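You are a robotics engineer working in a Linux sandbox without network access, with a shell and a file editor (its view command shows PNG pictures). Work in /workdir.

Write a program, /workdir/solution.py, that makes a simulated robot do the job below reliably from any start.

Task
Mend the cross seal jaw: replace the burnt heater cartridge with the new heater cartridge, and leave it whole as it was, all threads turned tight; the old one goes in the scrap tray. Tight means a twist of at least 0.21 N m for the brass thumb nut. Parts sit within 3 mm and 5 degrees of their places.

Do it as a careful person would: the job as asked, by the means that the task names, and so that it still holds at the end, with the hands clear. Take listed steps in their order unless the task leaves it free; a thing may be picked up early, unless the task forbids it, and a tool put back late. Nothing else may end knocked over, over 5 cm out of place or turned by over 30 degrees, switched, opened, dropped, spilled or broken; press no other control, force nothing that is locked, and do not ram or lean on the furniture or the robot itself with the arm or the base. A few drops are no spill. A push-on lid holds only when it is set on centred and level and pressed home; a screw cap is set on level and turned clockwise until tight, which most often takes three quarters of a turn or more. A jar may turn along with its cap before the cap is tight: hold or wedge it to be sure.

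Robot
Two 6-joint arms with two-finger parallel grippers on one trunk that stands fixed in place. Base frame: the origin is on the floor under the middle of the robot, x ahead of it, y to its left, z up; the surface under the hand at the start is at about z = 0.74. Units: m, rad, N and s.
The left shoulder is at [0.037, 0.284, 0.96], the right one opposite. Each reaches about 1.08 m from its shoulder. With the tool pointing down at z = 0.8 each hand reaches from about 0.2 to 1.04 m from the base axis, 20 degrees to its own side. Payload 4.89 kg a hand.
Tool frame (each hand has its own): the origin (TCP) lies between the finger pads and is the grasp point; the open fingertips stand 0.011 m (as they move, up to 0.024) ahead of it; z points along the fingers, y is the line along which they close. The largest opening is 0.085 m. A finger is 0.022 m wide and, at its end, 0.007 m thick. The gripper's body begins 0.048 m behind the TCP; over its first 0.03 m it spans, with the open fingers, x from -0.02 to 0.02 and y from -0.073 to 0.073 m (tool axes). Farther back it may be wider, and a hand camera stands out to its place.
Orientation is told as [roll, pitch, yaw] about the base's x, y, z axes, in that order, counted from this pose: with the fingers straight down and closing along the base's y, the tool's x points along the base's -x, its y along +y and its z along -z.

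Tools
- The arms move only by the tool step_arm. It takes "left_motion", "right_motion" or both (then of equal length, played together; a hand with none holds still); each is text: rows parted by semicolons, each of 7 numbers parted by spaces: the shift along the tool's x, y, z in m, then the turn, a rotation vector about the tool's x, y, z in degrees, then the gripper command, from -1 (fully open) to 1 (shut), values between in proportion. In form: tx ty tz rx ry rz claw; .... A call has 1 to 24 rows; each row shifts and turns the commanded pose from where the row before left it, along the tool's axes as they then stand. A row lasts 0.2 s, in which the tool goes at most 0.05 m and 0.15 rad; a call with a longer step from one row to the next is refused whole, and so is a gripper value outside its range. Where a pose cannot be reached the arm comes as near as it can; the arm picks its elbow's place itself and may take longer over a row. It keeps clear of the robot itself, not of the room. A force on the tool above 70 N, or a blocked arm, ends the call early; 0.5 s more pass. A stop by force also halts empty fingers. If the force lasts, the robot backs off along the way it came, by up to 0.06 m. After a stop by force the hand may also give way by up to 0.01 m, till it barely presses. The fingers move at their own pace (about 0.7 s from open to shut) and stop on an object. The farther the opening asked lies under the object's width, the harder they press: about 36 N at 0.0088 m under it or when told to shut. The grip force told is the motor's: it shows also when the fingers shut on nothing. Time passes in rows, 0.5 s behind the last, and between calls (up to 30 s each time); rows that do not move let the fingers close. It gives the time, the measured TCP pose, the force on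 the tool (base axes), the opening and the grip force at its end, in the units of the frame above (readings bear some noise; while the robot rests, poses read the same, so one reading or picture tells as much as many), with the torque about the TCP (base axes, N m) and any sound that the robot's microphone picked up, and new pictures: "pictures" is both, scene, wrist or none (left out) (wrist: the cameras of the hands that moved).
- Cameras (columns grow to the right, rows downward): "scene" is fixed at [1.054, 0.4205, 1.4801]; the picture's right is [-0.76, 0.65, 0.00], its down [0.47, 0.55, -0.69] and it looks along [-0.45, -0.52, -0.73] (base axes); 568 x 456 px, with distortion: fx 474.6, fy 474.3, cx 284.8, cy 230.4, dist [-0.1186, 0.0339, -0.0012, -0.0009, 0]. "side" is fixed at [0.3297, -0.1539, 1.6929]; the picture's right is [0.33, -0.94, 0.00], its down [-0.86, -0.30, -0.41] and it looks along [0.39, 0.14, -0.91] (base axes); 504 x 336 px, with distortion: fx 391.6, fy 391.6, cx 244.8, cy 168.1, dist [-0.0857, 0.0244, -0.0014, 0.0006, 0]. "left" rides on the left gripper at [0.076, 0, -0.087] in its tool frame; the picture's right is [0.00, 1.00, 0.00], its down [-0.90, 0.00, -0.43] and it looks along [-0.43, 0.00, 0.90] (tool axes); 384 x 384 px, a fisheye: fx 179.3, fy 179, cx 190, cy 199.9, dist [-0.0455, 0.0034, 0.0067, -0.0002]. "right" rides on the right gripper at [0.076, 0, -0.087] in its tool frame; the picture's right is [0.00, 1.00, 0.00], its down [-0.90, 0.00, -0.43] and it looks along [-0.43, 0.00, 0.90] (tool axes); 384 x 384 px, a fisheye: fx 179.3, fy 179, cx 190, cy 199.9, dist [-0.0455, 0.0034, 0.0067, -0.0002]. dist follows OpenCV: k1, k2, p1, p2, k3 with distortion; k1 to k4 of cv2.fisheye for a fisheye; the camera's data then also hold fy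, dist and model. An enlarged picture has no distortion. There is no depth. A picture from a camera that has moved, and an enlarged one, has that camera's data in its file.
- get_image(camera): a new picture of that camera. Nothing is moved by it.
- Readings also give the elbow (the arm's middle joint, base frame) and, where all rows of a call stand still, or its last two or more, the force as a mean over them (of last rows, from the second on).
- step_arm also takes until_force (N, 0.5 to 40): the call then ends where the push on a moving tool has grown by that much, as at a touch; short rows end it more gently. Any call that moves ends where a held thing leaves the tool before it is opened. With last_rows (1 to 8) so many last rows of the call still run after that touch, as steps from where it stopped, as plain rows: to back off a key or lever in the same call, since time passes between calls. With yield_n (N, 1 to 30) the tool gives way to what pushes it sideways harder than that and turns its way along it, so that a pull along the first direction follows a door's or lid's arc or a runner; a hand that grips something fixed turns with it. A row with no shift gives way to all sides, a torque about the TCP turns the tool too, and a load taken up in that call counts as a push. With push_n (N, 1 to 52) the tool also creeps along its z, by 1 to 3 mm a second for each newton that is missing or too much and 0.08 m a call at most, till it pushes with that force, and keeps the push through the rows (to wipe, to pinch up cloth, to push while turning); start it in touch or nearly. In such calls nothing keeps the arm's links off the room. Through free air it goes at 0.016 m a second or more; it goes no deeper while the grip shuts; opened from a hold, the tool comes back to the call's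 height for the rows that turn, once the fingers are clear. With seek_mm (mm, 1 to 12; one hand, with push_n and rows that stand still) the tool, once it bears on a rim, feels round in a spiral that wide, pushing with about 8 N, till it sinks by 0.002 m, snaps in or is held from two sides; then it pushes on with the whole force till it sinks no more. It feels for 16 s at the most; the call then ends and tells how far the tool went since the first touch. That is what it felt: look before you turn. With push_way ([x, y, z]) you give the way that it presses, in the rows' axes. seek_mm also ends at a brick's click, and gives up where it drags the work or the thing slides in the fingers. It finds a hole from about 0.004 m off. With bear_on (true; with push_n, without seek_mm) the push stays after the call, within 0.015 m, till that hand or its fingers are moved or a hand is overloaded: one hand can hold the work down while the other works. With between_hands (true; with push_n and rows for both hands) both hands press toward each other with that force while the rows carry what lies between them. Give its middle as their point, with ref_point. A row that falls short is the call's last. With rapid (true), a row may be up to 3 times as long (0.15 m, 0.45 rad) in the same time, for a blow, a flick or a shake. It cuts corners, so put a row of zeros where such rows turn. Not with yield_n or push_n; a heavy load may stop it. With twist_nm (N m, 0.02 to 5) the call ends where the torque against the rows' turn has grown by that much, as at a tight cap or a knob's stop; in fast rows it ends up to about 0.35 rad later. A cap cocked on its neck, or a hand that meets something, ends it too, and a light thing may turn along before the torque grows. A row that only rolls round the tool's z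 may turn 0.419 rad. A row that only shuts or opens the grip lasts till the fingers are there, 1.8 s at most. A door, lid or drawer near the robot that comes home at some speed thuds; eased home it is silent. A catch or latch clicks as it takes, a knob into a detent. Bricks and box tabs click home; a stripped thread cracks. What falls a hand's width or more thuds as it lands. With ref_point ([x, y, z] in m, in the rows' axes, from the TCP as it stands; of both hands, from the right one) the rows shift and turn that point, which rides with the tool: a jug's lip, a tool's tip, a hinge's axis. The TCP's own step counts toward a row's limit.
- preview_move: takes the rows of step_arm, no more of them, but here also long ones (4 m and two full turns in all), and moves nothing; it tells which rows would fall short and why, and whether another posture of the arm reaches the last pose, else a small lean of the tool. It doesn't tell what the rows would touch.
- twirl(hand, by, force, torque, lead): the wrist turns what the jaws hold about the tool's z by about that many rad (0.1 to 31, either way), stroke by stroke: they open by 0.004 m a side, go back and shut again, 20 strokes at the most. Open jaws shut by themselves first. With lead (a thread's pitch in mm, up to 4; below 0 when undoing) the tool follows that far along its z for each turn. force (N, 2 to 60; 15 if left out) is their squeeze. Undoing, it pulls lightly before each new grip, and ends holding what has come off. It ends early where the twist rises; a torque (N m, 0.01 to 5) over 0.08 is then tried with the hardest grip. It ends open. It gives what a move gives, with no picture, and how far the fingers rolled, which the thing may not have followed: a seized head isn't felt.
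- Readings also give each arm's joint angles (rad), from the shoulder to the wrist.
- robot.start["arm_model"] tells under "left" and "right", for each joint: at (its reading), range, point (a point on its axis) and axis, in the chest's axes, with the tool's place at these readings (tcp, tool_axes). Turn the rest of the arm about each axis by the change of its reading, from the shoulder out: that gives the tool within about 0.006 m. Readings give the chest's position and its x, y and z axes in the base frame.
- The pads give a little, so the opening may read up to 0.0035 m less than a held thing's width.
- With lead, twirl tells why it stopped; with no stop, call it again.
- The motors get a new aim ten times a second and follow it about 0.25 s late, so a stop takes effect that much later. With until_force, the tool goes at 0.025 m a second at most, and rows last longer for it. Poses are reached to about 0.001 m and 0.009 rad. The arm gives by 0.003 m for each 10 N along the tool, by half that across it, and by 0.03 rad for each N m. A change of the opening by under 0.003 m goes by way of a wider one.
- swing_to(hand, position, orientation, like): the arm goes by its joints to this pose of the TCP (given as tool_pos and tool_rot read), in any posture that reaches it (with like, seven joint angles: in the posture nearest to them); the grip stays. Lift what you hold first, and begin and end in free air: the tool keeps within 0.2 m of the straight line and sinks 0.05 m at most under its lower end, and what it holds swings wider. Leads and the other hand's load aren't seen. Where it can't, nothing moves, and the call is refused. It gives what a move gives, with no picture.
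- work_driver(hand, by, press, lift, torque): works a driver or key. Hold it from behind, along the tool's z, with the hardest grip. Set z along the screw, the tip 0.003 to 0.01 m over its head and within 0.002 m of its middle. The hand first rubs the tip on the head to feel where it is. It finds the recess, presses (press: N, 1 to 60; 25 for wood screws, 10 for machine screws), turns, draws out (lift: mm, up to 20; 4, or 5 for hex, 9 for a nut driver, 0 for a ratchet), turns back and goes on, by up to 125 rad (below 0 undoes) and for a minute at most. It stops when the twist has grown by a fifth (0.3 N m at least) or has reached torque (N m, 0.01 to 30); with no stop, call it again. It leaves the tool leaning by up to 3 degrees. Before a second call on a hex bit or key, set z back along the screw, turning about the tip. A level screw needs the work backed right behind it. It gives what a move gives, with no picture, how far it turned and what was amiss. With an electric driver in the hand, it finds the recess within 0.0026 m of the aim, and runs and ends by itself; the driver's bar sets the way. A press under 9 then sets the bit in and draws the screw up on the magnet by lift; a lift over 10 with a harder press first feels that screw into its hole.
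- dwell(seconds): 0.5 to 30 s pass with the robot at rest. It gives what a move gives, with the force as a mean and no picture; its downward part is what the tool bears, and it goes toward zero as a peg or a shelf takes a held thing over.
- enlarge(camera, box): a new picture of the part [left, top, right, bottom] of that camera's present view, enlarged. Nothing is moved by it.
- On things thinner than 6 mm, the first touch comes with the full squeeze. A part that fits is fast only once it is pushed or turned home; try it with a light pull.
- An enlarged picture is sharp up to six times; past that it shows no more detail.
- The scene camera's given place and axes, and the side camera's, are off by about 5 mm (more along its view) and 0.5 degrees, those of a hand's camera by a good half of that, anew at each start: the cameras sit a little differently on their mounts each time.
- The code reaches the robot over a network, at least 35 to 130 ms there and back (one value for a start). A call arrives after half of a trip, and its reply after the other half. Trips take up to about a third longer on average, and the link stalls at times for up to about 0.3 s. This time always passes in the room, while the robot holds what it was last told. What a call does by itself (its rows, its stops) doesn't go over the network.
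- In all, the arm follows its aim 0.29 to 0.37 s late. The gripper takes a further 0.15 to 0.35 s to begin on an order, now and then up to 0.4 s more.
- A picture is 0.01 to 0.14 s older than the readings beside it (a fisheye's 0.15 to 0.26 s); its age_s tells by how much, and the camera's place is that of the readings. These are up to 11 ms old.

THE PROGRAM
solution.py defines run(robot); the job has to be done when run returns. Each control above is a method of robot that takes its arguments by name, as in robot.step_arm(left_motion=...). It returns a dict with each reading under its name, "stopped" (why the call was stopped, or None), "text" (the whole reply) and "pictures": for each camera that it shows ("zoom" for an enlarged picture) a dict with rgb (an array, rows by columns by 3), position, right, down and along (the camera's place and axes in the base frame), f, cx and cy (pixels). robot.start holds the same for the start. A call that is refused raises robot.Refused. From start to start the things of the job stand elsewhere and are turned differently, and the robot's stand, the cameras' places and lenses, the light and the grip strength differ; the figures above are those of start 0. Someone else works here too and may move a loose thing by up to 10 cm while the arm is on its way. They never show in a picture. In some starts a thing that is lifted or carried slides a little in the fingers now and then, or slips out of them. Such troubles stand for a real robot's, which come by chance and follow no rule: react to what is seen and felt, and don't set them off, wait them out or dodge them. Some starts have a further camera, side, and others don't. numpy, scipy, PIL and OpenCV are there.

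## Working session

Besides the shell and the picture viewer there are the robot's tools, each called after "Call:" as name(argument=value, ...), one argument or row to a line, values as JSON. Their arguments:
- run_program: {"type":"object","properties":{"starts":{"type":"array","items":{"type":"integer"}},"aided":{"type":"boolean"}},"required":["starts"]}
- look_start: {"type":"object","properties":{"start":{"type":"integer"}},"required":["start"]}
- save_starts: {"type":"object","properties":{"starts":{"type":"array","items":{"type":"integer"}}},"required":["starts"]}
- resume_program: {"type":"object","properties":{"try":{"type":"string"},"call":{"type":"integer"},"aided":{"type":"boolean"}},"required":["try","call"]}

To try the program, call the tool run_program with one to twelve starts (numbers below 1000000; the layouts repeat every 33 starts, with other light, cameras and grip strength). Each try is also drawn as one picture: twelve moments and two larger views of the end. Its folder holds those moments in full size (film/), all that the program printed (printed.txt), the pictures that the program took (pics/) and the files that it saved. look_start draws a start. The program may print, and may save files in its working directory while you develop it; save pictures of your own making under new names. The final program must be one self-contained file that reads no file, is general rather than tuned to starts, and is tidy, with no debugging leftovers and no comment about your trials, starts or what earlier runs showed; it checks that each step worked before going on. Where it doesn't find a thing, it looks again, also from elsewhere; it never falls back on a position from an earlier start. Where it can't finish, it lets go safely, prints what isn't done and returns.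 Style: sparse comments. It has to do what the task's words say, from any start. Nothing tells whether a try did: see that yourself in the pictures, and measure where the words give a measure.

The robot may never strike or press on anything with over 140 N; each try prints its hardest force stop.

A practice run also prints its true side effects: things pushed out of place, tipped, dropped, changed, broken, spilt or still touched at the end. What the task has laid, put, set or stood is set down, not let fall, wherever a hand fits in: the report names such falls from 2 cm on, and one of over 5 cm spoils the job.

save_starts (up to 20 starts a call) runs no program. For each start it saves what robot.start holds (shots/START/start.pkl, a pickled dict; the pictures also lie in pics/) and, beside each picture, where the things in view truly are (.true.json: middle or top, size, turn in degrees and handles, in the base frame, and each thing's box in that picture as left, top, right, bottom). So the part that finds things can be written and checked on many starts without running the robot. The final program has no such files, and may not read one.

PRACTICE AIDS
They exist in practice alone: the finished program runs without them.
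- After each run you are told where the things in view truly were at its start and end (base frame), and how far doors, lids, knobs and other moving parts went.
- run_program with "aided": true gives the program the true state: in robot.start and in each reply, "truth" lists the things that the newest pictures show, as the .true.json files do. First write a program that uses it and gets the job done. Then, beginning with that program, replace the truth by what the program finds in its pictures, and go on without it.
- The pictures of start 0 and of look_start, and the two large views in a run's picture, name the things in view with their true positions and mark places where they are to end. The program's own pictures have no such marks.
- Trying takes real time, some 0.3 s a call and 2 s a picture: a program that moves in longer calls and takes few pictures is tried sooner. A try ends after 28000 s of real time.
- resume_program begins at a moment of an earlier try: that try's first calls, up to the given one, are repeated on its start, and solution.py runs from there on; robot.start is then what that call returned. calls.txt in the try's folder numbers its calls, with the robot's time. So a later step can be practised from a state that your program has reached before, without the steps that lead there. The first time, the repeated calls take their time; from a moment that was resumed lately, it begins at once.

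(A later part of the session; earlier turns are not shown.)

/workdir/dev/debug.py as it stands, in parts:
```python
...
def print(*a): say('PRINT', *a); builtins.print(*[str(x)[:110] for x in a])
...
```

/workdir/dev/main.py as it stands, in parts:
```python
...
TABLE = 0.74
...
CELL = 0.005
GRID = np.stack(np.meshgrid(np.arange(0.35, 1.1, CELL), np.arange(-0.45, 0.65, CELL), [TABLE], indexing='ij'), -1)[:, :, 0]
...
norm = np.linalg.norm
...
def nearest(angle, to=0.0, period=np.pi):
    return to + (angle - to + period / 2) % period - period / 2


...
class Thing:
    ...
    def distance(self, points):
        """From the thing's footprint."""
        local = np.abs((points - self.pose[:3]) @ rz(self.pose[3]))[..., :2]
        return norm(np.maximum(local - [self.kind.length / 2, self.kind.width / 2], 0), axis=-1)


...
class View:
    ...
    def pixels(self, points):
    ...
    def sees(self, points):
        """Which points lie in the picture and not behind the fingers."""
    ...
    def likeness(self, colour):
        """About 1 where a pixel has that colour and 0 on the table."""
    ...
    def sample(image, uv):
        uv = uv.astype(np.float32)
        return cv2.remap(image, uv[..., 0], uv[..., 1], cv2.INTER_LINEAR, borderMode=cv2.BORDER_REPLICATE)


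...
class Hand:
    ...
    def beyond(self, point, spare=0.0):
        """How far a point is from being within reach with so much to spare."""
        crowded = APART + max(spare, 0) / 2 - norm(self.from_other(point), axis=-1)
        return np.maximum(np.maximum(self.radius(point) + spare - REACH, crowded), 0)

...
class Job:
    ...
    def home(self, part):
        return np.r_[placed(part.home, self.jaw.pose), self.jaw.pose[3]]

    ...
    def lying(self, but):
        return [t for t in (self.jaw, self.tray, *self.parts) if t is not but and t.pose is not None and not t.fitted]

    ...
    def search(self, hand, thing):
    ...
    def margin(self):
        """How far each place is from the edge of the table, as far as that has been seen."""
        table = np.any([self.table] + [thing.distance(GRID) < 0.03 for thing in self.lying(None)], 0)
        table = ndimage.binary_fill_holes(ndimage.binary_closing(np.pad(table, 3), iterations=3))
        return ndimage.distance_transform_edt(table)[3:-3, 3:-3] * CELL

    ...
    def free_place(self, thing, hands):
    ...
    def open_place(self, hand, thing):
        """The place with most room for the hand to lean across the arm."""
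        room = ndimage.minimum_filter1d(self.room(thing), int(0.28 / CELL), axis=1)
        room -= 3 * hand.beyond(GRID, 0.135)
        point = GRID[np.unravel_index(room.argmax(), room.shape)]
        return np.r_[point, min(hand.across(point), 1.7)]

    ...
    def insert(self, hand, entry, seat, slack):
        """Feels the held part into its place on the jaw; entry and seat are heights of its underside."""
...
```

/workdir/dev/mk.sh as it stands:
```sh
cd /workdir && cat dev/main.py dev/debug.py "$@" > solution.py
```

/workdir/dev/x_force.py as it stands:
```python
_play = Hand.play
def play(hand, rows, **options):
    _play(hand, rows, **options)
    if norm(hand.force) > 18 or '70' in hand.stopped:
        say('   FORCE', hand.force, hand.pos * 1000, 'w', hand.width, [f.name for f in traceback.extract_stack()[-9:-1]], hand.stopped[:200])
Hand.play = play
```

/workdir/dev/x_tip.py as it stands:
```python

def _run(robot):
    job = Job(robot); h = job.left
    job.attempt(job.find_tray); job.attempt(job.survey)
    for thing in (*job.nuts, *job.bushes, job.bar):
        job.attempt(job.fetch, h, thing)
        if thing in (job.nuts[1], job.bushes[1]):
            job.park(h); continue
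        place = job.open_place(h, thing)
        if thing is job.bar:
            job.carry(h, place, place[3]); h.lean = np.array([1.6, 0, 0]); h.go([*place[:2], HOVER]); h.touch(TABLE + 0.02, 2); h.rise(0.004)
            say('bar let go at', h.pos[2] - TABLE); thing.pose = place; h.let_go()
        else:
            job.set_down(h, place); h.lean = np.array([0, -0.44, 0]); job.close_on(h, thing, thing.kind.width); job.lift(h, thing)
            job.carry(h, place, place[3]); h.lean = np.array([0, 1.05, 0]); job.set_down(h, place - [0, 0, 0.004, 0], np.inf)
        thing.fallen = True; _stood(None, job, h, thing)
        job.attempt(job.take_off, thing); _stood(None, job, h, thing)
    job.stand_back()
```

View /workdir/runs/053_start2069/film.png

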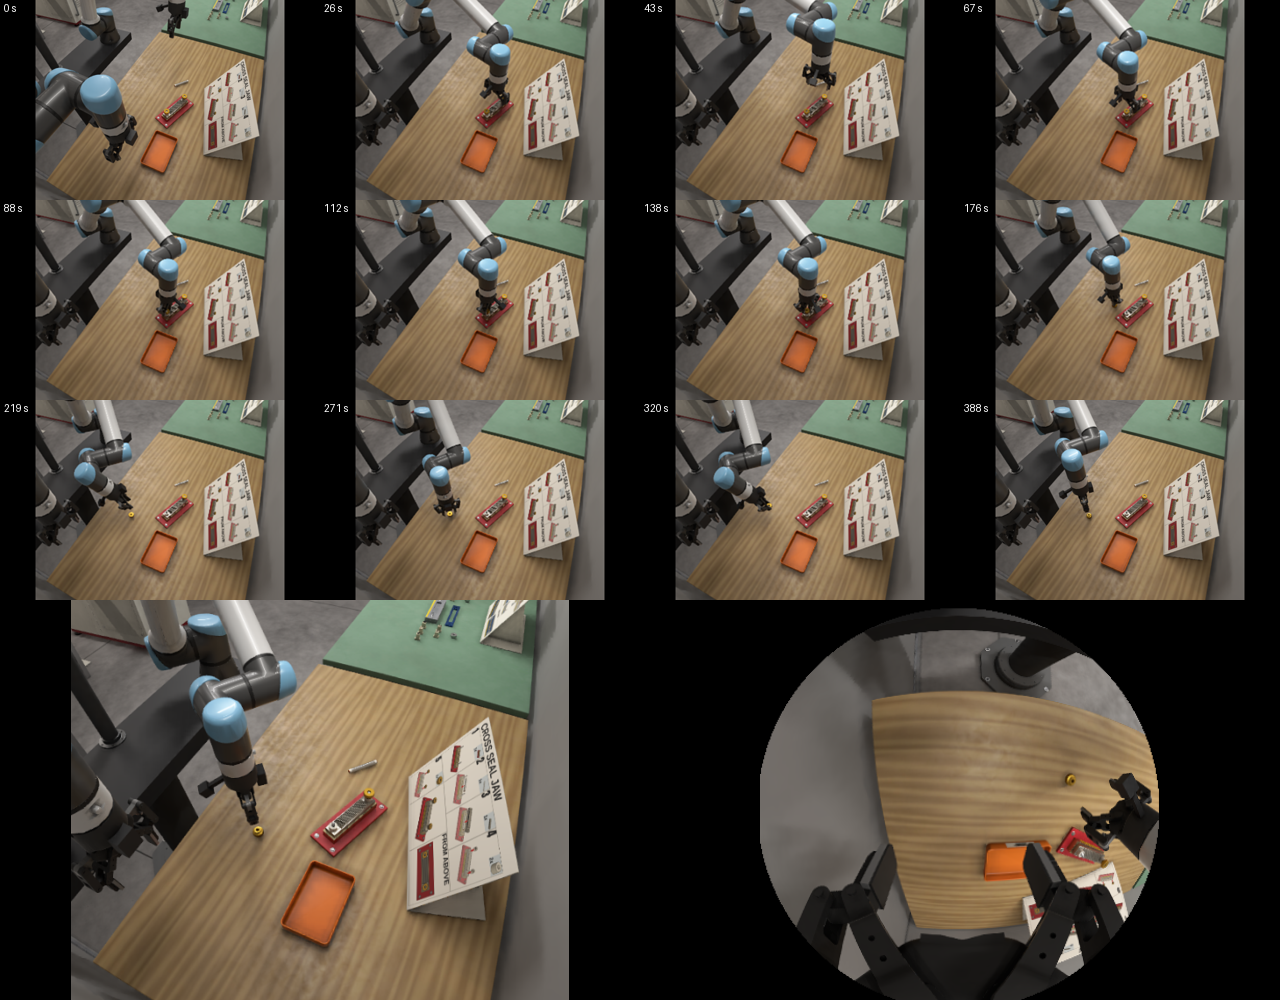

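```bash
cd /workdir; sh dev/mk.sh dev/x_force.py dev/x_tip.py
```

```text
(no output)
```

Call:
run_program(
  starts=[2062,2065,2067],
  aided=true,
)

```text
start 2062: the program ran to its end; ended at 883 s after 567 calls; force stops 0; side effects: none; picture: runs/054_start2062/film.png
truly, at the start (base frame, m): spare jaw block middle [0.723, 0.235, 0.78], turned -65.0 degrees; new heater cartridge middle [0.903, 0.134, 0.746], turned 128.0 degrees; ribbed crimp bar middle [0.723, 0.235, 0.784], turned -65.0 degrees; ceramic bush middle [0.694, 0.296, 0.798], turned -65.0 degrees; ceramic bush middle [0.752, 0.173, 0.798], turned -65.0 degrees; brass thumb nut middle [0.694, 0.296, 0.814], turned -65.0 degrees; brass thumb nut middle [0.752, 0.173, 0.814], turned -65.0 degrees; scrap tray top [0.945, -0.2, 0.744], turned -90.0 degrees
truly, at the end (base frame, m): 
the thumb nut slipped out of the fingers; trying again
CRASH <run_path>.Failed: the crimp bar was not found

start 2065: the program ran to its end; ended at 862 s after 505 calls; force stops 0; side effects: none; picture: runs/054_start2065/film.png
truly, at the start (base frame, m): spare jaw block middle [0.795, 0.112, 0.78], turned -46.0 degrees; new heater cartridge middle [0.795, 0.34, 0.746], turned 102.0 degrees; ribbed crimp bar middle [0.795, 0.112, 0.784], turned -46.0 degrees; ceramic bush middle [0.747, 0.161, 0.798], turned -46.0 degrees; ceramic bush middle [0.842, 0.063, 0.798], turned -46.0 degrees; brass thumb nut middle [0.747, 0.161, 0.814], turned -46.0 degrees; brass thumb nut middle [0.842, 0.063, 0.814], turned -46.0 degrees; scrap tray top [0.895, -0.2, 0.744], turned -90.0 degrees
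truly, at the end (base frame, m): spare jaw block middle [0.795, 0.112, 0.78], turned -46.0 degrees; new heater cartridge middle [0.795, 0.34, 0.746], turned 102.0 degrees; ribbed crimp bar middle [0.59, 0.139, 0.748], turned -119.0 degrees; ceramic bush middle [0.64, 0.379, 0.748], turned -71.0 degrees; ceramic bush middle [0.691, 0.064, 0.748], turned -46.0 degrees; brass thumb nut middle [0.625, -0.116, 0.748], turned -117.0 degrees; brass thumb nut middle [0.75, 0.004, 0.748], turned 73.0 degrees; burnt heater cartridge middle [0.795, 0.112, 0.778], turned -46.0 degrees; scrap tray top [0.895, -0.2, 0.744], turned -90.0 degrees

start 2067: the program ran to its end; ended at 835 s after 520 calls; force stops 0; side effects: none; picture: runs/054_start2067/film.png
truly, at the start (base frame, m): spare jaw block middle [0.664, 0.045, 0.78], turned -51.0 degrees; new heater cartridge middle [0.911, 0.105, 0.746], turned 137.0 degrees; ribbed crimp bar middle [0.664, 0.045, 0.784], turned -51.0 degrees; ceramic bush middle [0.621, 0.098, 0.798], turned -51.0 degrees; ceramic bush middle [0.707, -0.007, 0.798], turned -51.0 degrees; brass thumb nut middle [0.621, 0.098, 0.814], turned -51.0 degrees; brass thumb nut middle [0.707, -0.007, 0.814], turned -51.0 degrees; scrap tray top [0.845, -0.2, 0.744], turned -90.0 degrees; scrap tray middle [0.845, -0.2, 0.756], turned -90.0 degrees
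truly, at the end (base frame, m):
```

```bash
cd /workdir; cp dev/main.py solution.py; for d in runs/054_*; do echo "== $d"; grep "FORCE\|PRINT\|stood\|CRASH\|Traceback" $d/log.txt | cut -c1-190; done
```

```text
== runs/054_start2062
 193.4  stood thumb nut fallen True [ 632.6 -109.4  736.    49.2] (array([ 640., -103.,  755.]), 90, -40.0)
 235.2  stood thumb nut fallen True [ 636.  -107.2  736.    49.2] (array([ 642., -100.,  748.]), 180, -115.0)
 319.6  stood thumb nut fallen True [ 632.9 -108.8  736.    49.2] (array([ 638., -102.,  754.]), 90, -41.0)
 350.3 PRINT the thumb nut slipped out of the fingers; trying again
 439.4  stood thumb nut fallen True [ 632.9 -109.7  736.    49.2] (array([ 638., -103.,  754.]), 90, -41.0)
 478.0  stood thumb nut fallen True [ 636.  -107.4  736.    49.2] (array([649., -96., 748.]), 0, 32.0)
 508.5  stood thumb nut fallen False [648.5 -96.9 740.  -40.8] (array([649., -97., 748.]), 0, 32.0)
 530.9  stood thumb nut fallen False [ 648.6 -100.4  740.   -40.8] (array([ 648., -100.,  748.]), 0, 32.0)
 688.8  stood ceramic bush fallen True [840.  389.9 736.   89.6] (array([840., 399., 750.]), 90, -1.0)
 731.6  stood ceramic bush fallen True [840.4 391.1 736.   89.6] (array([840., 401., 748.]), 180, -68.0)
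 747.0  stood ceramic bush fallen False [840.5 400.6 740.   89.6] None
 771.4  stood ceramic bush fallen False [840.1 400.1 740.   89.6] None
 826.9  stood crimp bar fallen True [595.   70.  740.   56.8] None
 882.5 Traceback (most recent call last):
    job.attempt(job.take_off, thing); _stood(None, job, h, thing)
== runs/054_start2065
 196.9  stood thumb nut fallen True [ 613.7 -128.5  736.    47.1] (array([ 618., -120.,  755.]), 90, -42.0)
 240.3  stood thumb nut fallen True [ 614.4 -127.1  736.    47.1] (array([ 621., -120.,  748.]), 180, -118.0)
 325.3  stood thumb nut fallen True [ 612.8 -129.   736.    47.1] (array([ 616., -120.,  755.]), 90, -43.0)
 368.9  stood thumb nut fallen True [ 614.1 -127.1  736.    47.1] (array([ 624., -117.,  748.]), 0, -115.0)
 399.2  stood thumb nut fallen False [ 622.9 -117.2  740.   -42.9] (array([ 623., -117.,  748.]), 0, -117.0)
 422.1  stood thumb nut fallen False [ 624.9 -115.4  740.   -42.9] (array([ 625., -116.,  748.]), 0, -117.0)
 584.1  stood ceramic bush fallen True [644.3 369.5 736.   87.6] (array([640., 378., 750.]), 90, -2.0)
 630.0  stood ceramic bush fallen True [643.4 371.4 736.   87.6] (array([644., 382., 748.]), 180, -72.0)
 646.5  stood ceramic bush fallen False [643.5 382.5 740.   87.6] None
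 669.6  stood ceramic bush fallen False [639.4 379.6 740.   87.6] (array([640., 379., 748.]), 180, -71.0)
 730.1  stood crimp bar fallen True [585.  125.  740.   60.7] (array([567., 134., 841.]), 85, 61.0)
 817.6  stood crimp bar fallen True [593.5 141.  740.   60.7] (array([592., 138., 748.]), 0, -119.0)
 831.7  stood crimp bar fallen False [591.5 137.8 740.   60.9] (array([592., 138., 748.]), 0, -119.0)
 856.6  stood crimp bar fallen False [589.4 139.5 740.   60.9] (array([590., 139., 748.]), 0, -119.0)
== runs/054_start2067
 188.5  stood thumb nut fallen True [757.4 330.8 736.   84.7] (array([763., 340., 755.]), 90, 175.0)
 228.5  stood thumb nut fallen True [757.6 332.6 736.   84.7] (array([759., 341., 748.]), 180, -110.0)
 311.9  stood thumb nut fallen True [758.1 330.8 736.   84.7] (array([762., 339., 755.]), 90, -5.0)
 351.5  stood thumb nut fallen True [758.1 332.5 736.   84.7] (array([761., 345., 748.]), 0, 27.0)
 381.2  stood thumb nut fallen False [761.1 344.2 740.   -5.3] (array([761., 344., 748.]), 0, 27.0)
 402.9  stood thumb nut fallen False [760.4 345.2 740.   -5.3] (array([760., 345., 748.]), 0, 27.0)
 558.6  stood ceramic bush fallen True [644.3 369.1 736.   87.6] (array([641., 378., 750.]), 90, -2.0)
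 599.3  stood ceramic bush fallen True [644.  371.3 736.   87.6] (array([644., 380., 748.]), 180, -71.0)
 614.8  stood ceramic bush fallen False [644.6 379.6 740.   87.6] None
 638.3  stood ceramic bush fallen False [644.7 380.9 740.   87.6] None
 692.8  stood crimp bar fallen True [840. 420. 740.  90.] None
 787.7  stood crimp bar fallen True [840.3 437.7 740.   90. ] None
 803.2  stood crimp bar fallen False [840.9 435.3 740.   89.9] None
 829.5  stood crimp bar fallen False [839.7 436.  740.   89.9] None
```

```bash
cd /workdir; grep -n "" runs/054_start2062/log.txt | sed -n '/bar let go/,/Traceback/p' | cut -c1-200; grep -B6 "bar let go" runs/054_start2062/log.txt | cut -c1-200
```

```text
114: 823.9 bar let go at 0.12470000000000003
115: 826.9  stood crimp bar fallen True [595.   70.  740.   56.8] None
116: 826.9 == take_off crimp bar
117: 834.3  see v55 crimp bar (0.637 0.052 87) q 0.00 moved 45.2  REJECTED
118: 882.5  felt crimp bar None None
119: 882.5 Traceback (most recent call last):
 777.1  see v52 jaw (0.722 0.235 -64) q 0.96 moved 0.8  
 789.3  lifted ceramic bush w 0.0219 off [ 0.8  0.  26.3] 
 798.2  down True (0.660 0.120)
 798.2 == fetch  crimp bar
 800.5  see v53 jaw (0.723 0.235 -64) q 0.99 moved 0.4  
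 815.4  lifted crimp bar w 0.0342 off [-0.7  0.  25.9] 
 823.9 bar let go at 0.12470000000000003
```

View /workdir/runs/054_start2062/film.png

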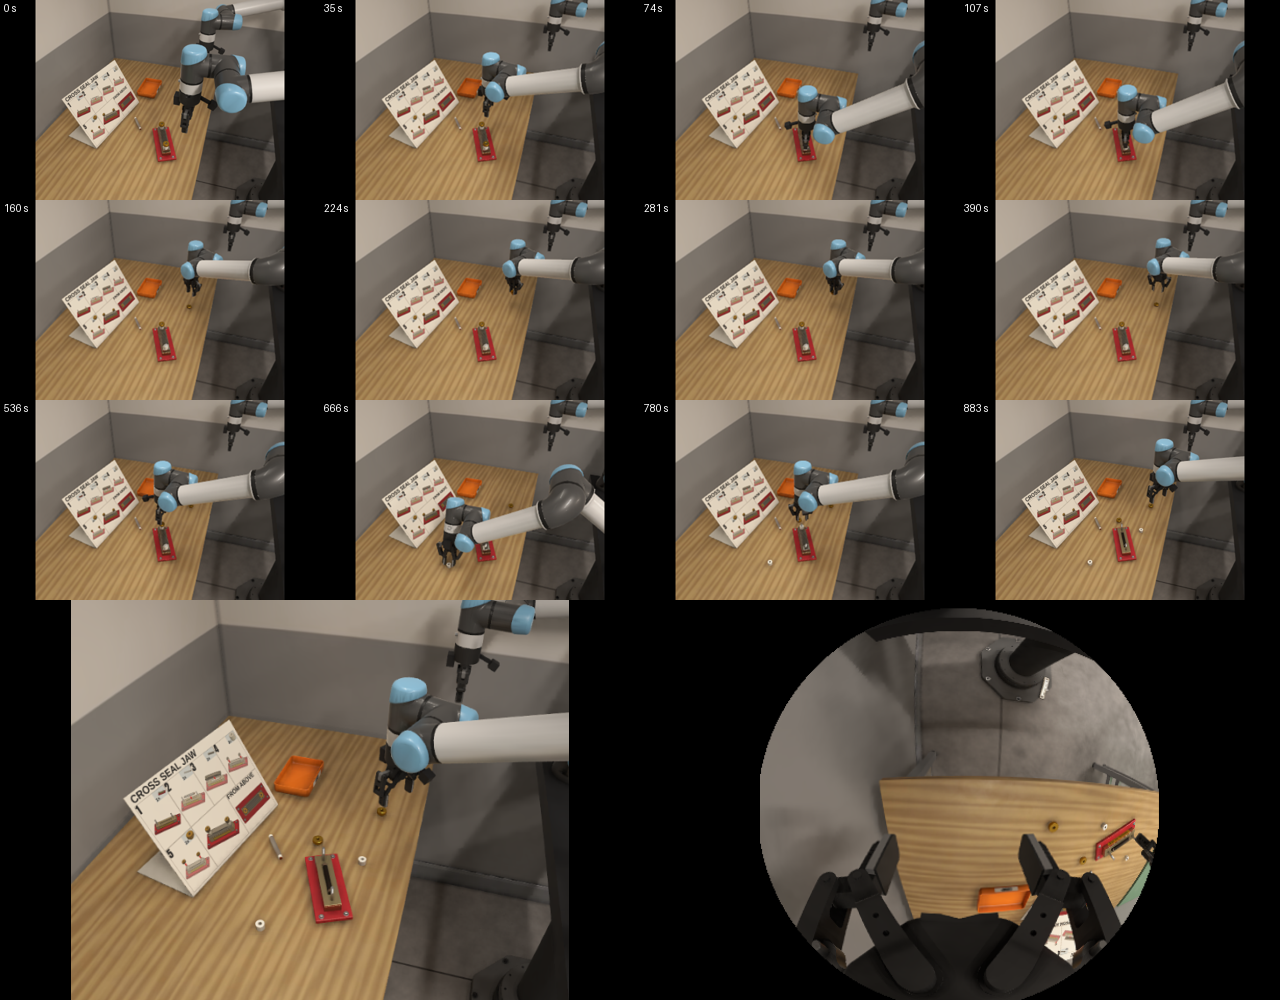

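```bash
cd /workdir; ls runs/*/log.pkl | wc -l; cat > /tmp/op.py <<'EOF'
import glob, pickle, sys, numpy as np, re, os
sys.path.insert(0,'/workdir/dev')
import main as M
from main import *
class R:
    start={f'{s}_{k}':v for s in('left','right') for k,v in dict(tool_pos=[.5,.3,1.],tool_rot=[0,0,0],ft_force=[0,0,0],width=.085).items()}
    start.update({'left_joint angles':[0]*7,'right_joint angles':[0]*7})
states={}
for f in sorted(glob.glob('/workdir/runs/*/log.pkl'),reverse=True):
    n=int(re.search(r'start(\d+)',f).group(1)); 
    if n%33 in states: continue
    try: L=pickle.load(open(f,'rb'))
    except Exception as e: continue
    job=Job(R); h=job.left; got={}
    k=0
    for v in L['views']:
        for t in v['truth']:
            for key,nm in (('jaw','jaw block'),('tray','scrap tray'),('new','new heater')):
                c=t.get('centre') or t.get('top')
                if nm in t['name'] and c and key not in got: got[key]=np.r_[c[:2],TABLE,nearest(np.radians(t['yaw']))]
        if v['pic'].get('model')=='fisheye' and v['pos'][2]>0.98 and v['t']<110:
            h.pos,h.rot,h.width,h.mount,h.wood=v['pos'],v['rot'],v['width'],v['mount'],v['wood']
            view=View(v['pic'],h); k+=1
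            other=ndimage.uniform_filter(view.sample(view.likeness('any'),view.pixels(GRID)),2)
            job.table|=view.sees(GRID)&(other<0.45)
    if len(got)==3 and k>=3: states[n%33]=(n,job.table,got)
pickle.dump(states,open('/tmp/states.pkl','wb')); print(len(states),sorted(states))
EOF
python3 /tmp/op.py
cat > /tmp/op2.py <<'EOF'
import pickle, sys, numpy as np
sys.path.insert(0,'/workdir/dev')
from main import *
class R:
    start={f'{s}_{k}':v for s in('left','right') for k,v in dict(tool_pos=[.5,.3,1.],tool_rot=[0,0,0],ft_force=[0,0,0],width=.085).items()}
    start.update({'left_joint angles':[0]*7,'right_joint angles':[0]*7})
for lay,(n,table,got) in sorted(pickle.load(open('/tmp/states.pkl','rb')).items()):
    job=Job(R); h=job.left; job.table=table; job.jaw.pose,job.tray.pose,job.new.pose=got['jaw'],got['tray'],got['new']
    for th in (*job.nuts,*job.bushes,job.bar):
        p=job.home(th); h.pos=p[:3]; h.yaw=p[3]; th.fitted=False; th.pose=None; th.pose=job.free_place(th,(h,))
    out=[]
    for th in (job.bar,job.nuts[0]):
        p=job.open_place(h,th); i=tuple(np.argwhere(norm(GRID[...,:2]-p[:2],axis=-1)<1e-4)[0])
        things=np.min([t.distance(GRID) for t in job.lying(th)],0)
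        tall=np.min([t.distance(GRID) for t in (job.jaw,job.tray)],0)
        f=lambda a,s: ndimage.minimum_filter1d(a,int(s/CELL),axis=1)[i]*1000
        out.append('(%.2f %5.2f) edge %3d any %3d/%3d tall %3d beyond %2d'%(p[0],p[1],job.margin()[i]*1000,f(things,.18),f(things,.28),f(tall,.28),h.beyond(p[:3],0.135)*1000))
    print('%2d'%lay,' | '.join(out))
EOF
python3 /tmp/op2.py
```

```text
107
28 [0, 1, 2, 3, 4, 5, 6, 7, 8, 9, 10, 12, 13, 14, 15, 16, 17, 18, 19, 20, 21, 22, 23, 24, 25, 26, 28, 32]
 0 (0.84  0.40) edge 135 any 142/ 99 tall 149 beyond  0 | (0.84  0.40) edge 135 any 142/ 99 tall 149 beyond  0
 1 (0.66  0.40) edge 120 any 130/ 95 tall 200 beyond  0 | (0.66  0.40) edge 120 any 130/ 90 tall 200 beyond  0
 2 (0.64  0.30) edge 143 any 121/121 tall 266 beyond  0 | (0.64  0.38) edge 158 any 121/ 91 tall 316 beyond  0
 3 (0.74  0.39) edge 230 any 122/104 tall 122 beyond  0 | (0.74  0.39) edge 230 any 122/104 tall 122 beyond  0
 4 (0.60 -0.09) edge 170 any 155/152 tall 155 beyond  0 | (0.60 -0.09) edge 170 any 155/152 tall 155 beyond  0
 5 (0.51 -0.07) edge 126 any 109/109 tall 109 beyond  0 | (0.51 -0.07) edge 126 any 109/109 tall 109 beyond  0
 6 (0.52 -0.07) edge 133 any 113/110 tall 168 beyond  0 | (0.73  0.41) edge 220 any 109/ 85 tall  89 beyond  0
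 7 (0.58 -0.01) edge 155 any 132/132 tall 204 beyond  0 | (0.56 -0.08) edge 135 any 135/111 tall 224 beyond  0
 8 (0.84  0.41) edge 130 any 116/ 82 tall 190 beyond  0 | (0.84  0.41) edge 130 any 116/ 82 tall 190 beyond  0
 9 (0.57 -0.08) edge 155 any 152/137 tall 213 beyond  0 | (0.53 -0.07) edge 115 any 109/ 96 tall 249 beyond  0
10 (0.65  0.42) edge 163 any  94/ 76 tall  76 beyond  0 | (0.65  0.42) edge 163 any  94/ 76 tall  76 beyond  0
12 (0.71  0.38) edge 195 any 141/114 tall 116 beyond  0 | (0.76  0.41) edge 215 any 122/ 88 tall 172 beyond  0
13 (0.72  0.38) edge 250 any 122/121 tall 142 beyond  0 | (0.66  0.36) edge 206 any 181/136 tall 136 beyond  0
14 (0.57 -0.08) edge 150 any 135/124 tall 214 beyond  0 | (0.57 -0.08) edge 150 any 135/124 tall 214 beyond  0
15 (0.60 -0.09) edge 125 any 122/101 tall 177 beyond  0 | (0.69  0.43) edge 186 any 113/ 66 tall  98 beyond  0
16 (0.64 -0.10) edge 110 any 136/ 86 tall 127 beyond  0 | (0.64 -0.10) edge 110 any 136/ 86 tall 127 beyond  0
17 (0.66  0.38) edge 170 any 130/112 tall 127 beyond  0 | (0.66  0.39) edge 175 any 132/108 tall 132 beyond  0
18 (0.65  0.41) edge 162 any 127/ 85 tall 145 beyond  0 | (0.65  0.41) edge 162 any 127/ 85 tall 145 beyond  0
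19 (0.58 -0.09) edge 110 any 119/ 89 tall 156 beyond  0 | (0.65  0.40) edge 139 any 133/ 97 tall  97 beyond  0
20 (0.49 -0.07) edge 111 any  93/ 93 tall 128 beyond  0 | (0.76  0.41) edge 210 any 116/ 79 tall 112 beyond  0
21 (0.76  0.36) edge 215 any 167/135 tall 135 beyond  0 | (0.82  0.38) edge 155 any 148/115 tall 195 beyond  0
22 (0.57 -0.04) edge 140 any 115/115 tall 181 beyond  0 | (0.66  0.38) edge 173 any 156/115 tall 115 beyond  0
23 (0.49 -0.07) edge 114 any  90/ 90 tall 155 beyond  0 | (0.80  0.43) edge 169 any  84/ 66 tall 141 beyond  0
24 (0.60 -0.09) edge 170 any 165/152 tall 166 beyond  0 | (0.60 -0.09) edge 175 any 160/151 tall 161 beyond  0
25 (0.81  0.37) edge 160 any 128/128 tall 238 beyond  0 | (0.81  0.37) edge 160 any 128/128 tall 238 beyond  0
26 (0.63 -0.11) edge 155 any 173/132 tall 192 beyond  0 | (0.65  0.32) edge 144 any 115/115 tall 123 beyond  0
28 (0.57 -0.08) edge 147 any 144/125 tall 182 beyond  0 | (0.57 -0.08) edge 147 any 144/125 tall 182 beyond  0
32 (0.65  0.42) edge 184 any 123/ 80 tall  86 beyond  0 | (0.65  0.42) edge 184 any 123/ 80 tall  86 beyond  0
```

```bash
cd /workdir; cp dev/main.py solution.py; cp dev/main.py dev/final_055.py; python3 -c "import solution; print('imports')"; grep -c -i "truth\|open(\|imwrite\|debug\|pickle" solution.py; wc -l solution.py
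```

```text
imports
0
1143 solution.py
```

Call:
run_program(
  starts=[2072,2073,2074,2075,2076,2077,2078,2079,2080,2081,2082,2083],
  aided=false,
)

```text
start 2072: the program ran to its end; ended at 855 s after 516 calls; force stops 0; side effects: none; picture: runs/055_start2072/film.png
truly, at the start (base frame, m): spare jaw block middle [0.887, 0.198, 0.78], turned -160.0 degrees; new heater cartridge middle [0.85, 0.357, 0.746], turned -159.0 degrees; ribbed crimp bar middle [0.887, 0.198, 0.784], turned -160.0 degrees; ceramic bush middle [0.951, 0.222, 0.798], turned -160.0 degrees; ceramic bush middle [0.823, 0.175, 0.798], turned -160.0 degrees; brass thumb nut middle [0.951, 0.222, 0.814], turned -160.0 degrees; brass thumb nut middle [0.823, 0.175, 0.814], turned -160.0 degrees; scrap tray top [0.895, -0.2, 0.744], turned -90.0 degrees; scrap tray middle [0.895, -0.2, 0.756], turned -90.0 degrees
truly, at the end (base frame, m): spare jaw block middle [0.881, 0.202, 0.78], turned -160.0 degrees; new heater cartridge middle [0.881, 0.201, 0.779], turned -160.0 degrees; ribbed crimp bar middle [0.881, 0.201, 0.784], turned -160.0 degrees; ceramic bush middle [0.945, 0.224, 0.798], turned -171.0 degrees; ceramic bush middle [0.818, 0.179, 0.798], turned -179.0 degrees; brass thumb nut middle [0.945, 0.225, 0.814], turned 21.0 degrees; brass thumb nut middle [0.817, 0.179, 0.814], turned 19.0 degrees; burnt heater cartridge middle [0.902, -0.203, 0.75], turned -90.0 degrees; scrap tray top [0.896, -0.2, 0.744], turned -90.0 degrees
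Done: the new cartridge is in, both nuts are tight, the burnt one is in the scrap tray.

start 2073: the program ran to its end; ended at 839 s after 478 calls; force stops 0; side effects: none; picture: runs/055_start2073/film.png
truly, at the start (base frame, m): spare jaw block middle [0.812, 0.096, 0.78], turned -104.0 degrees; new heater cartridge middle [0.682, 0.239, 0.746], turned 60.0 degrees; ribbed crimp bar middle [0.812, 0.096, 0.784], turned -104.0 degrees; ceramic bush middle [0.829, 0.162, 0.798], turned -104.0 degrees; ceramic bush middle [0.796, 0.03, 0.798], turned -104.0 degrees; brass thumb nut middle [0.829, 0.162, 0.814], turned -104.0 degrees; brass thumb nut middle [0.796, 0.03, 0.814], turned -104.0 degrees; scrap tray top [0.845, -0.2, 0.744], turned -90.0 degrees
truly, at the end (base frame, m): spare jaw block middle [0.813, 0.096, 0.78], turned -104.0 degrees; new heater cartridge middle [0.812, 0.095, 0.779], turned 76.0 degrees; ribbed crimp bar middle [0.813, 0.095, 0.784], turned -104.0 degrees; ceramic bush middle [0.829, 0.161, 0.798], turned -105.0 degrees; ceramic bush middle [0.796, 0.03, 0.798], turned -104.0 degrees; brass thumb nut middle [0.829, 0.162, 0.814], turned 77.0 degrees; brass thumb nut middle [0.796, 0.03, 0.814], turned 79.0 degrees; burnt heater cartridge middle [0.844, -0.204, 0.75], turned -90.0 degrees; scrap tray top [0.845, -0.2, 0.744], turned -90.0 degrees
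Done: the new cartridge is in, both nuts are tight, the burnt one is in the scrap tray.

start 2074: the program ran to its end; ended at 870 s after 487 calls; force stops 0; side effects: none; picture: runs/055_start2074/film.png
truly, at the start (base frame, m): spare jaw block middle [0.834, 0.125, 0.78], turned -37.0 degrees; new heater cartridge middle [0.725, 0.275, 0.746], turned -167.0 degrees; ribbed crimp bar middle [0.834, 0.125, 0.784], turned -37.0 degrees; ceramic bush middle [0.78, 0.166, 0.798], turned -37.0 degrees; ceramic bush middle [0.888, 0.084, 0.798], turned -37.0 degrees; brass thumb nut middle [0.78, 0.166, 0.814], turned -37.0 degrees; brass thumb nut middle [0.888, 0.084, 0.814], turned -37.0 degrees; scrap tray top [0.845, -0.2, 0.744], turned -90.0 degrees; scrap tray middle [0.845, -0.2, 0.756], turned -90.0 degrees
truly, at the end (base frame, m): spare jaw block middle [0.834, 0.125, 0.78], turned -37.0 degrees; new heater cartridge middle [0.836, 0.125, 0.779], turned 142.0 degrees; ribbed crimp bar middle [0.834, 0.126, 0.784], turned -37.0 degrees; ceramic bush middle [0.78, 0.167, 0.798], turned -37.0 degrees; ceramic bush middle [0.888, 0.083, 0.798], turned -36.0 degrees; brass thumb nut middle [0.78, 0.166, 0.814], turned 146.0 degrees; brass thumb nut middle [0.888, 0.084, 0.814], turned 143.0 degrees; burnt heater cartridge middle [0.843, -0.204, 0.75], turned 90.0 degrees; scrap tray top [0.845, -0.2, 0.744], turned -90.0 degrees
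Done: the new cartridge is in, both nuts are tight, the burnt one is in the scrap tray.

start 2075: the program ran to its end; ended at 1009 s after 587 calls; force stops 0; side effects: none; picture: runs/055_start2075/film.png
truly, at the start (base frame, m): spare jaw block middle [0.857, 0.133, 0.78], turned -136.0 degrees; new heater cartridge middle [0.889, 0.33, 0.746], turned 158.0 degrees; ribbed crimp bar middle [0.857, 0.133, 0.784], turned -136.0 degrees; ceramic bush middle [0.906, 0.18, 0.798], turned -136.0 degrees; ceramic bush middle [0.808, 0.085, 0.798], turned -136.0 degrees; brass thumb nut middle [0.906, 0.18, 0.814], turned -136.0 degrees; brass thumb nut middle [0.808, 0.085, 0.814], turned -136.0 degrees; scrap tray top [0.845, -0.2, 0.744], turned -90.0 degrees; scrap tray middle [0.845, -0.2, 0.756], turned -90.0 degrees
truly, at the end (base frame, m): spare jaw block middle [0.857, 0.133, 0.78], turned -136.0 degrees; new heater cartridge middle [0.857, 0.132, 0.779], turned -136.0 degrees; ribbed crimp bar middle [0.856, 0.133, 0.784], turned -136.0 degrees; ceramic bush middle [0.906, 0.18, 0.798], turned -136.0 degrees; ceramic bush middle [0.808, 0.085, 0.798], turned -136.0 degrees; brass thumb nut middle [0.906, 0.18, 0.814], turned 48.0 degrees; brass thumb nut middle [0.808, 0.086, 0.814], turned 46.0 degrees; burnt heater cartridge middle [0.848, -0.202, 0.75], turned -90.0 degrees; scrap tray top [0.845, -0.2, 0.744], turned -90.0 degrees
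the fingers missed the new cartridge; trying again
the fingers met something on the way to the new cartridge; trying again
Done: the new cartridge is in, both nuts are tight, the burnt one is in the scrap tray.

start 2076: the program ran to its end; ended at 809 s after 463 calls; force stops 0; side effects: none; picture: runs/055_start2076/film.png
truly, at the start (base frame, m): spare jaw block middle [0.706, 0.064, 0.78], turned -26.0 degrees; new heater cartridge middle [0.789, 0.279, 0.746], turned -133.0 degrees; ribbed crimp bar middle [0.706, 0.064, 0.784], turned -26.0 degrees; ceramic bush middle [0.645, 0.093, 0.798], turned -26.0 degrees; ceramic bush middle [0.768, 0.034, 0.798], turned -26.0 degrees; brass thumb nut middle [0.645, 0.093, 0.814], turned -26.0 degrees; brass thumb nut middle [0.768, 0.034, 0.814], turned -26.0 degrees; scrap tray top [0.845, -0.2, 0.744], turned -90.0 degrees; scrap tray middle [0.845, -0.2, 0.756], turned -90.0 degrees
truly, at the end (base frame, m): spare jaw block middle [0.706, 0.063, 0.78], turned -26.0 degrees; new heater cartridge middle [0.705, 0.064, 0.779], turned 155.0 degrees; ribbed crimp bar middle [0.707, 0.063, 0.784], turned -26.0 degrees; ceramic bush middle [0.645, 0.093, 0.798], turned -25.0 degrees; ceramic bush middle [0.767, 0.034, 0.798], turned 5.0 degrees; brass thumb nut middle [0.645, 0.093, 0.814], turned 156.0 degrees; brass thumb nut middle [0.767, 0.034, 0.814], turned 155.0 degrees; burnt heater cartridge middle [0.847, -0.197, 0.75], turned -90.0 degrees; scrap tray top [0.845, -0.2, 0.744], turned -90.0 degrees
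Done: the new cartridge is in, both nuts are tight, the burnt one is in the scrap tray.

start 2077: the program ran to its end; ended at 805 s after 467 calls; force stops 0; side effects: none; picture: runs/055_start2077/film.png
truly, at the start (base frame, m): spare jaw block middle [0.853, 0.09, 0.78], turned -120.0 degrees; new heater cartridge middle [0.811, 0.27, 0.746], turned -170.0 degrees; ribbed crimp bar middle [0.853, 0.09, 0.784], turned -120.0 degrees; ceramic bush middle [0.887, 0.149, 0.798], turned -120.0 degrees; ceramic bush middle [0.819, 0.031, 0.798], turned -120.0 degrees; brass thumb nut middle [0.887, 0.149, 0.814], turned -120.0 degrees; brass thumb nut middle [0.819, 0.031, 0.814], turned -120.0 degrees; scrap tray top [0.845, -0.2, 0.744], turned -90.0 degrees; scrap tray middle [0.845, -0.2, 0.756], turned -90.0 degrees
truly, at the end (base frame, m): spare jaw block middle [0.853, 0.09, 0.78], turned -120.0 degrees; new heater cartridge middle [0.853, 0.089, 0.779], turned -120.0 degrees; ribbed crimp bar middle [0.854, 0.09, 0.784], turned -120.0 degrees; ceramic bush middle [0.887, 0.148, 0.798], turned -120.0 degrees; ceramic bush middle [0.82, 0.031, 0.798], turned -120.0 degrees; brass thumb nut middle [0.887, 0.149, 0.814], turned 60.0 degrees; brass thumb nut middle [0.819, 0.031, 0.814], turned 61.0 degrees; burnt heater cartridge middle [0.846, -0.204, 0.75], turned -90.0 degrees; scrap tray top [0.845, -0.2, 0.744], turned -90.0 degrees
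Done: the new cartridge is in, both nuts are tight, the burnt one is in the scrap tray.

start 2078: the program ran to its end; ended at 823 s after 486 calls; force stops 0; side effects: none; picture: runs/055_start2078/film.png
truly, at the start (base frame, m): spare jaw block middle [0.671, 0.079, 0.78], turned -118.0 degrees; new heater cartridge middle [0.522, 0.192, 0.746], turned -58.0 degrees; ribbed crimp bar middle [0.671, 0.079, 0.784], turned -118.0 degrees; ceramic bush middle [0.703, 0.139, 0.798], turned -118.0 degrees; ceramic bush middle [0.64, 0.019, 0.798], turned -118.0 degrees; brass thumb nut middle [0.703, 0.139, 0.814], turned -118.0 degrees; brass thumb nut middle [0.64, 0.019, 0.814], turned -118.0 degrees; scrap tray top [0.745, -0.2, 0.744], turned -90.0 degrees; scrap tray middle [0.745, -0.2, 0.756], turned -90.0 degrees
truly, at the end (base frame, m): spare jaw block middle [0.671, 0.079, 0.78], turned -118.0 degrees; new heater cartridge middle [0.67, 0.078, 0.779], turned 62.0 degrees; ribbed crimp bar middle [0.67, 0.079, 0.784], turned -118.0 degrees; ceramic bush middle [0.703, 0.139, 0.798], turned -139.0 degrees; ceramic bush middle [0.64, 0.019, 0.798], turned -101.0 degrees; brass thumb nut middle [0.703, 0.139, 0.814], turned 64.0 degrees; brass thumb nut middle [0.639, 0.019, 0.814], turned 67.0 degrees; burnt heater cartridge middle [0.743, -0.202, 0.751], turned -90.0 degrees; scrap tray top [0.74, -0.201, 0.744], turned -90.0 degrees; scrap tray middle [0.74, -0.201, 0.756], turned -90.0 degrees
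Done: the new cartridge is in, both nuts are tight, the burnt one is in the scrap tray.

start 2079: the program ran to its end; ended at 1297 s after 752 calls; force stops 0; side effects: none; picture: runs/055_start2079/film.png
truly, at the start (base frame, m): spare jaw block middle [0.658, 0.058, 0.78], turned -164.0 degrees; new heater cartridge middle [0.725, 0.19, 0.746], turned -22.0 degrees; ribbed crimp bar middle [0.658, 0.058, 0.784], turned -164.0 degrees; ceramic bush middle [0.723, 0.077, 0.798], turned -164.0 degrees; ceramic bush middle [0.592, 0.04, 0.798], turned -164.0 degrees; brass thumb nut middle [0.723, 0.077, 0.814], turned -164.0 degrees; brass thumb nut middle [0.592, 0.04, 0.814], turned -164.0 degrees; scrap tray top [0.795, -0.2, 0.744], turned -90.0 degrees; scrap tray middle [0.795, -0.2, 0.756], turned -90.0 degrees
truly, at the end (base frame, m): spare jaw block middle [0.657, 0.058, 0.78], turned -164.0 degrees; new heater cartridge middle [0.657, 0.058, 0.779], turned 16.0 degrees; ribbed crimp bar middle [0.657, 0.058, 0.784], turned -164.0 degrees; ceramic bush middle [0.723, 0.077, 0.798], turned -164.0 degrees; ceramic bush middle [0.592, 0.04, 0.798], turned -164.0 degrees; brass thumb nut middle [0.723, 0.077, 0.814], turned 19.0 degrees; brass thumb nut middle [0.592, 0.04, 0.814], turned 18.0 degrees; burnt heater cartridge middle [0.795, -0.205, 0.75], turned -91.0 degrees; scrap tray top [0.795, -0.2, 0.744], turned -90.0 degrees
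Done: the new cartridge is in, both nuts are tight, the burnt one is in the scrap tray.

start 2080: the program ran to its end; ended at 1099 s after 618 calls; force stops 0; side effects: none; picture: runs/055_start2080/film.png
truly, at the start (base frame, m): spare jaw block middle [0.878, 0.053, 0.78], turned -88.0 degrees; new heater cartridge middle [0.841, 0.251, 0.746], turned 32.0 degrees; ribbed crimp bar middle [0.878, 0.053, 0.784], turned -88.0 degrees; ceramic bush middle [0.875, 0.121, 0.798], turned -88.0 degrees; ceramic bush middle [0.881, -0.015, 0.798], turned -88.0 degrees; brass thumb nut middle [0.875, 0.121, 0.814], turned -88.0 degrees; brass thumb nut middle [0.881, -0.015, 0.814], turned -88.0 degrees; scrap tray top [0.945, -0.25, 0.744], turned -90.0 degrees; scrap tray middle [0.945, -0.25, 0.756], turned -90.0 degrees
truly, at the end (base frame, m): spare jaw block middle [0.873, 0.056, 0.78], turned -87.0 degrees; new heater cartridge middle [0.872, 0.054, 0.779], turned 93.0 degrees; ribbed crimp bar middle [0.872, 0.055, 0.784], turned -87.0 degrees; ceramic bush middle [0.87, 0.124, 0.798], turned -87.0 degrees; ceramic bush middle [0.877, -0.012, 0.798], turned -87.0 degrees; brass thumb nut middle [0.869, 0.124, 0.814], turned 94.0 degrees; brass thumb nut middle [0.876, -0.012, 0.814], turned -160.0 degrees; burnt heater cartridge middle [0.946, -0.248, 0.75], turned 90.0 degrees; scrap tray top [0.945, -0.25, 0.744], turned -90.0 degrees
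the thumb nut slipped out of the fingers; trying again
Done: the new cartridge is in, both nuts are tight, the burnt one is in the scrap tray.

start 2081: the program ran to its end; ended at 985 s after 549 calls; force stops 0; side effects: none; picture: runs/055_start2081/film.png
truly, at the start (base frame, m): spare jaw block middle [0.871, -0.044, 0.78], turned -131.0 degrees; new heater cartridge middle [0.775, 0.228, 0.746], turned 105.0 degrees; ribbed crimp bar middle [0.871, -0.044, 0.784], turned -131.0 degrees; ceramic bush middle [0.916, 0.007, 0.798], turned -131.0 degrees; ceramic bush middle [0.826, -0.095, 0.798], turned -131.0 degrees; brass thumb nut middle [0.916, 0.007, 0.814], turned -131.0 degrees; brass thumb nut middle [0.826, -0.095, 0.814], turned -131.0 degrees; scrap tray top [0.895, -0.3, 0.744], turned -90.0 degrees
truly, at the end (base frame, m): spare jaw block middle [0.866, -0.044, 0.78], turned -133.0 degrees; new heater cartridge middle [0.866, -0.044, 0.779], turned -133.0 degrees; ribbed crimp bar middle [0.866, -0.044, 0.784], turned -132.0 degrees; ceramic bush middle [0.912, 0.006, 0.798], turned -133.0 degrees; ceramic bush middle [0.82, -0.094, 0.798], turned -107.0 degrees; brass thumb nut middle [0.912, 0.006, 0.814], turned 49.0 degrees; brass thumb nut middle [0.82, -0.094, 0.814], turned 45.0 degrees; burnt heater cartridge middle [0.901, -0.303, 0.75], turned -90.0 degrees; scrap tray top [0.895, -0.3, 0.744], turned -90.0 degrees
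the fingers missed the ceramic bush; trying again
Done: the new cartridge is in, both nuts are tight, the burnt one is in the scrap tray.

start 2082: the program ran to its end; ended at 831 s after 475 calls; force stops 0; side effects: none; picture: runs/055_start2082/film.png
truly, at the start (base frame, m): spare jaw block middle [0.673, 0.019, 0.78], turned -133.0 degrees; new heater cartridge middle [0.581, 0.231, 0.746], turned -167.0 degrees; ribbed crimp bar middle [0.673, 0.019, 0.784], turned -133.0 degrees; ceramic bush middle [0.719, 0.069, 0.798], turned -133.0 degrees; ceramic bush middle [0.627, -0.031, 0.798], turned -133.0 degrees; brass thumb nut middle [0.719, 0.069, 0.814], turned -133.0 degrees; brass thumb nut middle [0.627, -0.031, 0.814], turned -133.0 degrees; scrap tray top [0.795, -0.25, 0.744], turned -90.0 degrees; scrap tray middle [0.795, -0.25, 0.756], turned -90.0 degrees
truly, at the end (base frame, m): spare jaw block middle [0.672, 0.019, 0.78], turned -133.0 degrees; new heater cartridge middle [0.674, 0.019, 0.779], turned -133.0 degrees; ribbed crimp bar middle [0.673, 0.019, 0.784], turned -132.0 degrees; ceramic bush middle [0.718, 0.069, 0.798], turned -132.0 degrees; ceramic bush middle [0.627, -0.031, 0.798], turned -132.0 degrees; brass thumb nut middle [0.719, 0.069, 0.814], turned 49.0 degrees; brass thumb nut middle [0.626, -0.031, 0.814], turned 49.0 degrees; burnt heater cartridge middle [0.793, -0.253, 0.751], turned -90.0 degrees; scrap tray top [0.792, -0.25, 0.744], turned -90.0 degrees; scrap tray middle [0.792, -0.25, 0.756], turned -90.0 degrees
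Done: the new cartridge is in, both nuts are tight, the burnt one is in the scrap tray.

start 2083: the program ran to its end; ended at 1428 s after 844 calls; force stops 0; side effects: none; picture: runs/055_start2083/film.png
truly, at the start (base frame, m): spare jaw block middle [0.904, 0.22, 0.78], turned -113.0 degrees; new heater cartridge middle [0.82, 0.045, 0.746], turned 173.0 degrees; ribbed crimp bar middle [0.904, 0.22, 0.784], turned -113.0 degrees; ceramic bush middle [0.931, 0.282, 0.798], turned -113.0 degrees; ceramic bush middle [0.877, 0.157, 0.798], turned -113.0 degrees; brass thumb nut middle [0.931, 0.282, 0.814], turned -113.0 degrees; brass thumb nut middle [0.877, 0.157, 0.814], turned -113.0 degrees; scrap tray top [0.858, -0.152, 0.744], turned -39.0 degrees; scrap tray middle [0.858, -0.152, 0.756], turned -39.0 degrees
truly, at the end (base frame, m): spare jaw block middle [0.904, 0.22, 0.78], turned -113.0 degrees; new heater cartridge middle [0.904, 0.219, 0.779], turned -113.0 degrees; ribbed crimp bar middle [0.903, 0.219, 0.784], turned -113.0 degrees; ceramic bush middle [0.93, 0.282, 0.798], turned -113.0 degrees; ceramic bush middle [0.876, 0.158, 0.798], turned -113.0 degrees; brass thumb nut middle [0.931, 0.282, 0.814], turned 132.0 degrees; brass thumb nut middle [0.877, 0.157, 0.814], turned 63.0 degrees; burnt heater cartridge middle [0.858, -0.149, 0.75], turned 141.0 degrees; scrap tray top [0.858, -0.152, 0.744], turned -39.0 degrees
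the burnt cartridge slipped out of the fingers; trying again
the fingers missed the burnt cartridge; trying again
the fingers missed the burnt cartridge; trying again
the fingers met something on the way to the burnt cartridge; trying again
the fingers missed the thumb nut; trying again
Done: the new cartridge is in, both nuts are tight, the burnt one is in the scrap tray.
```

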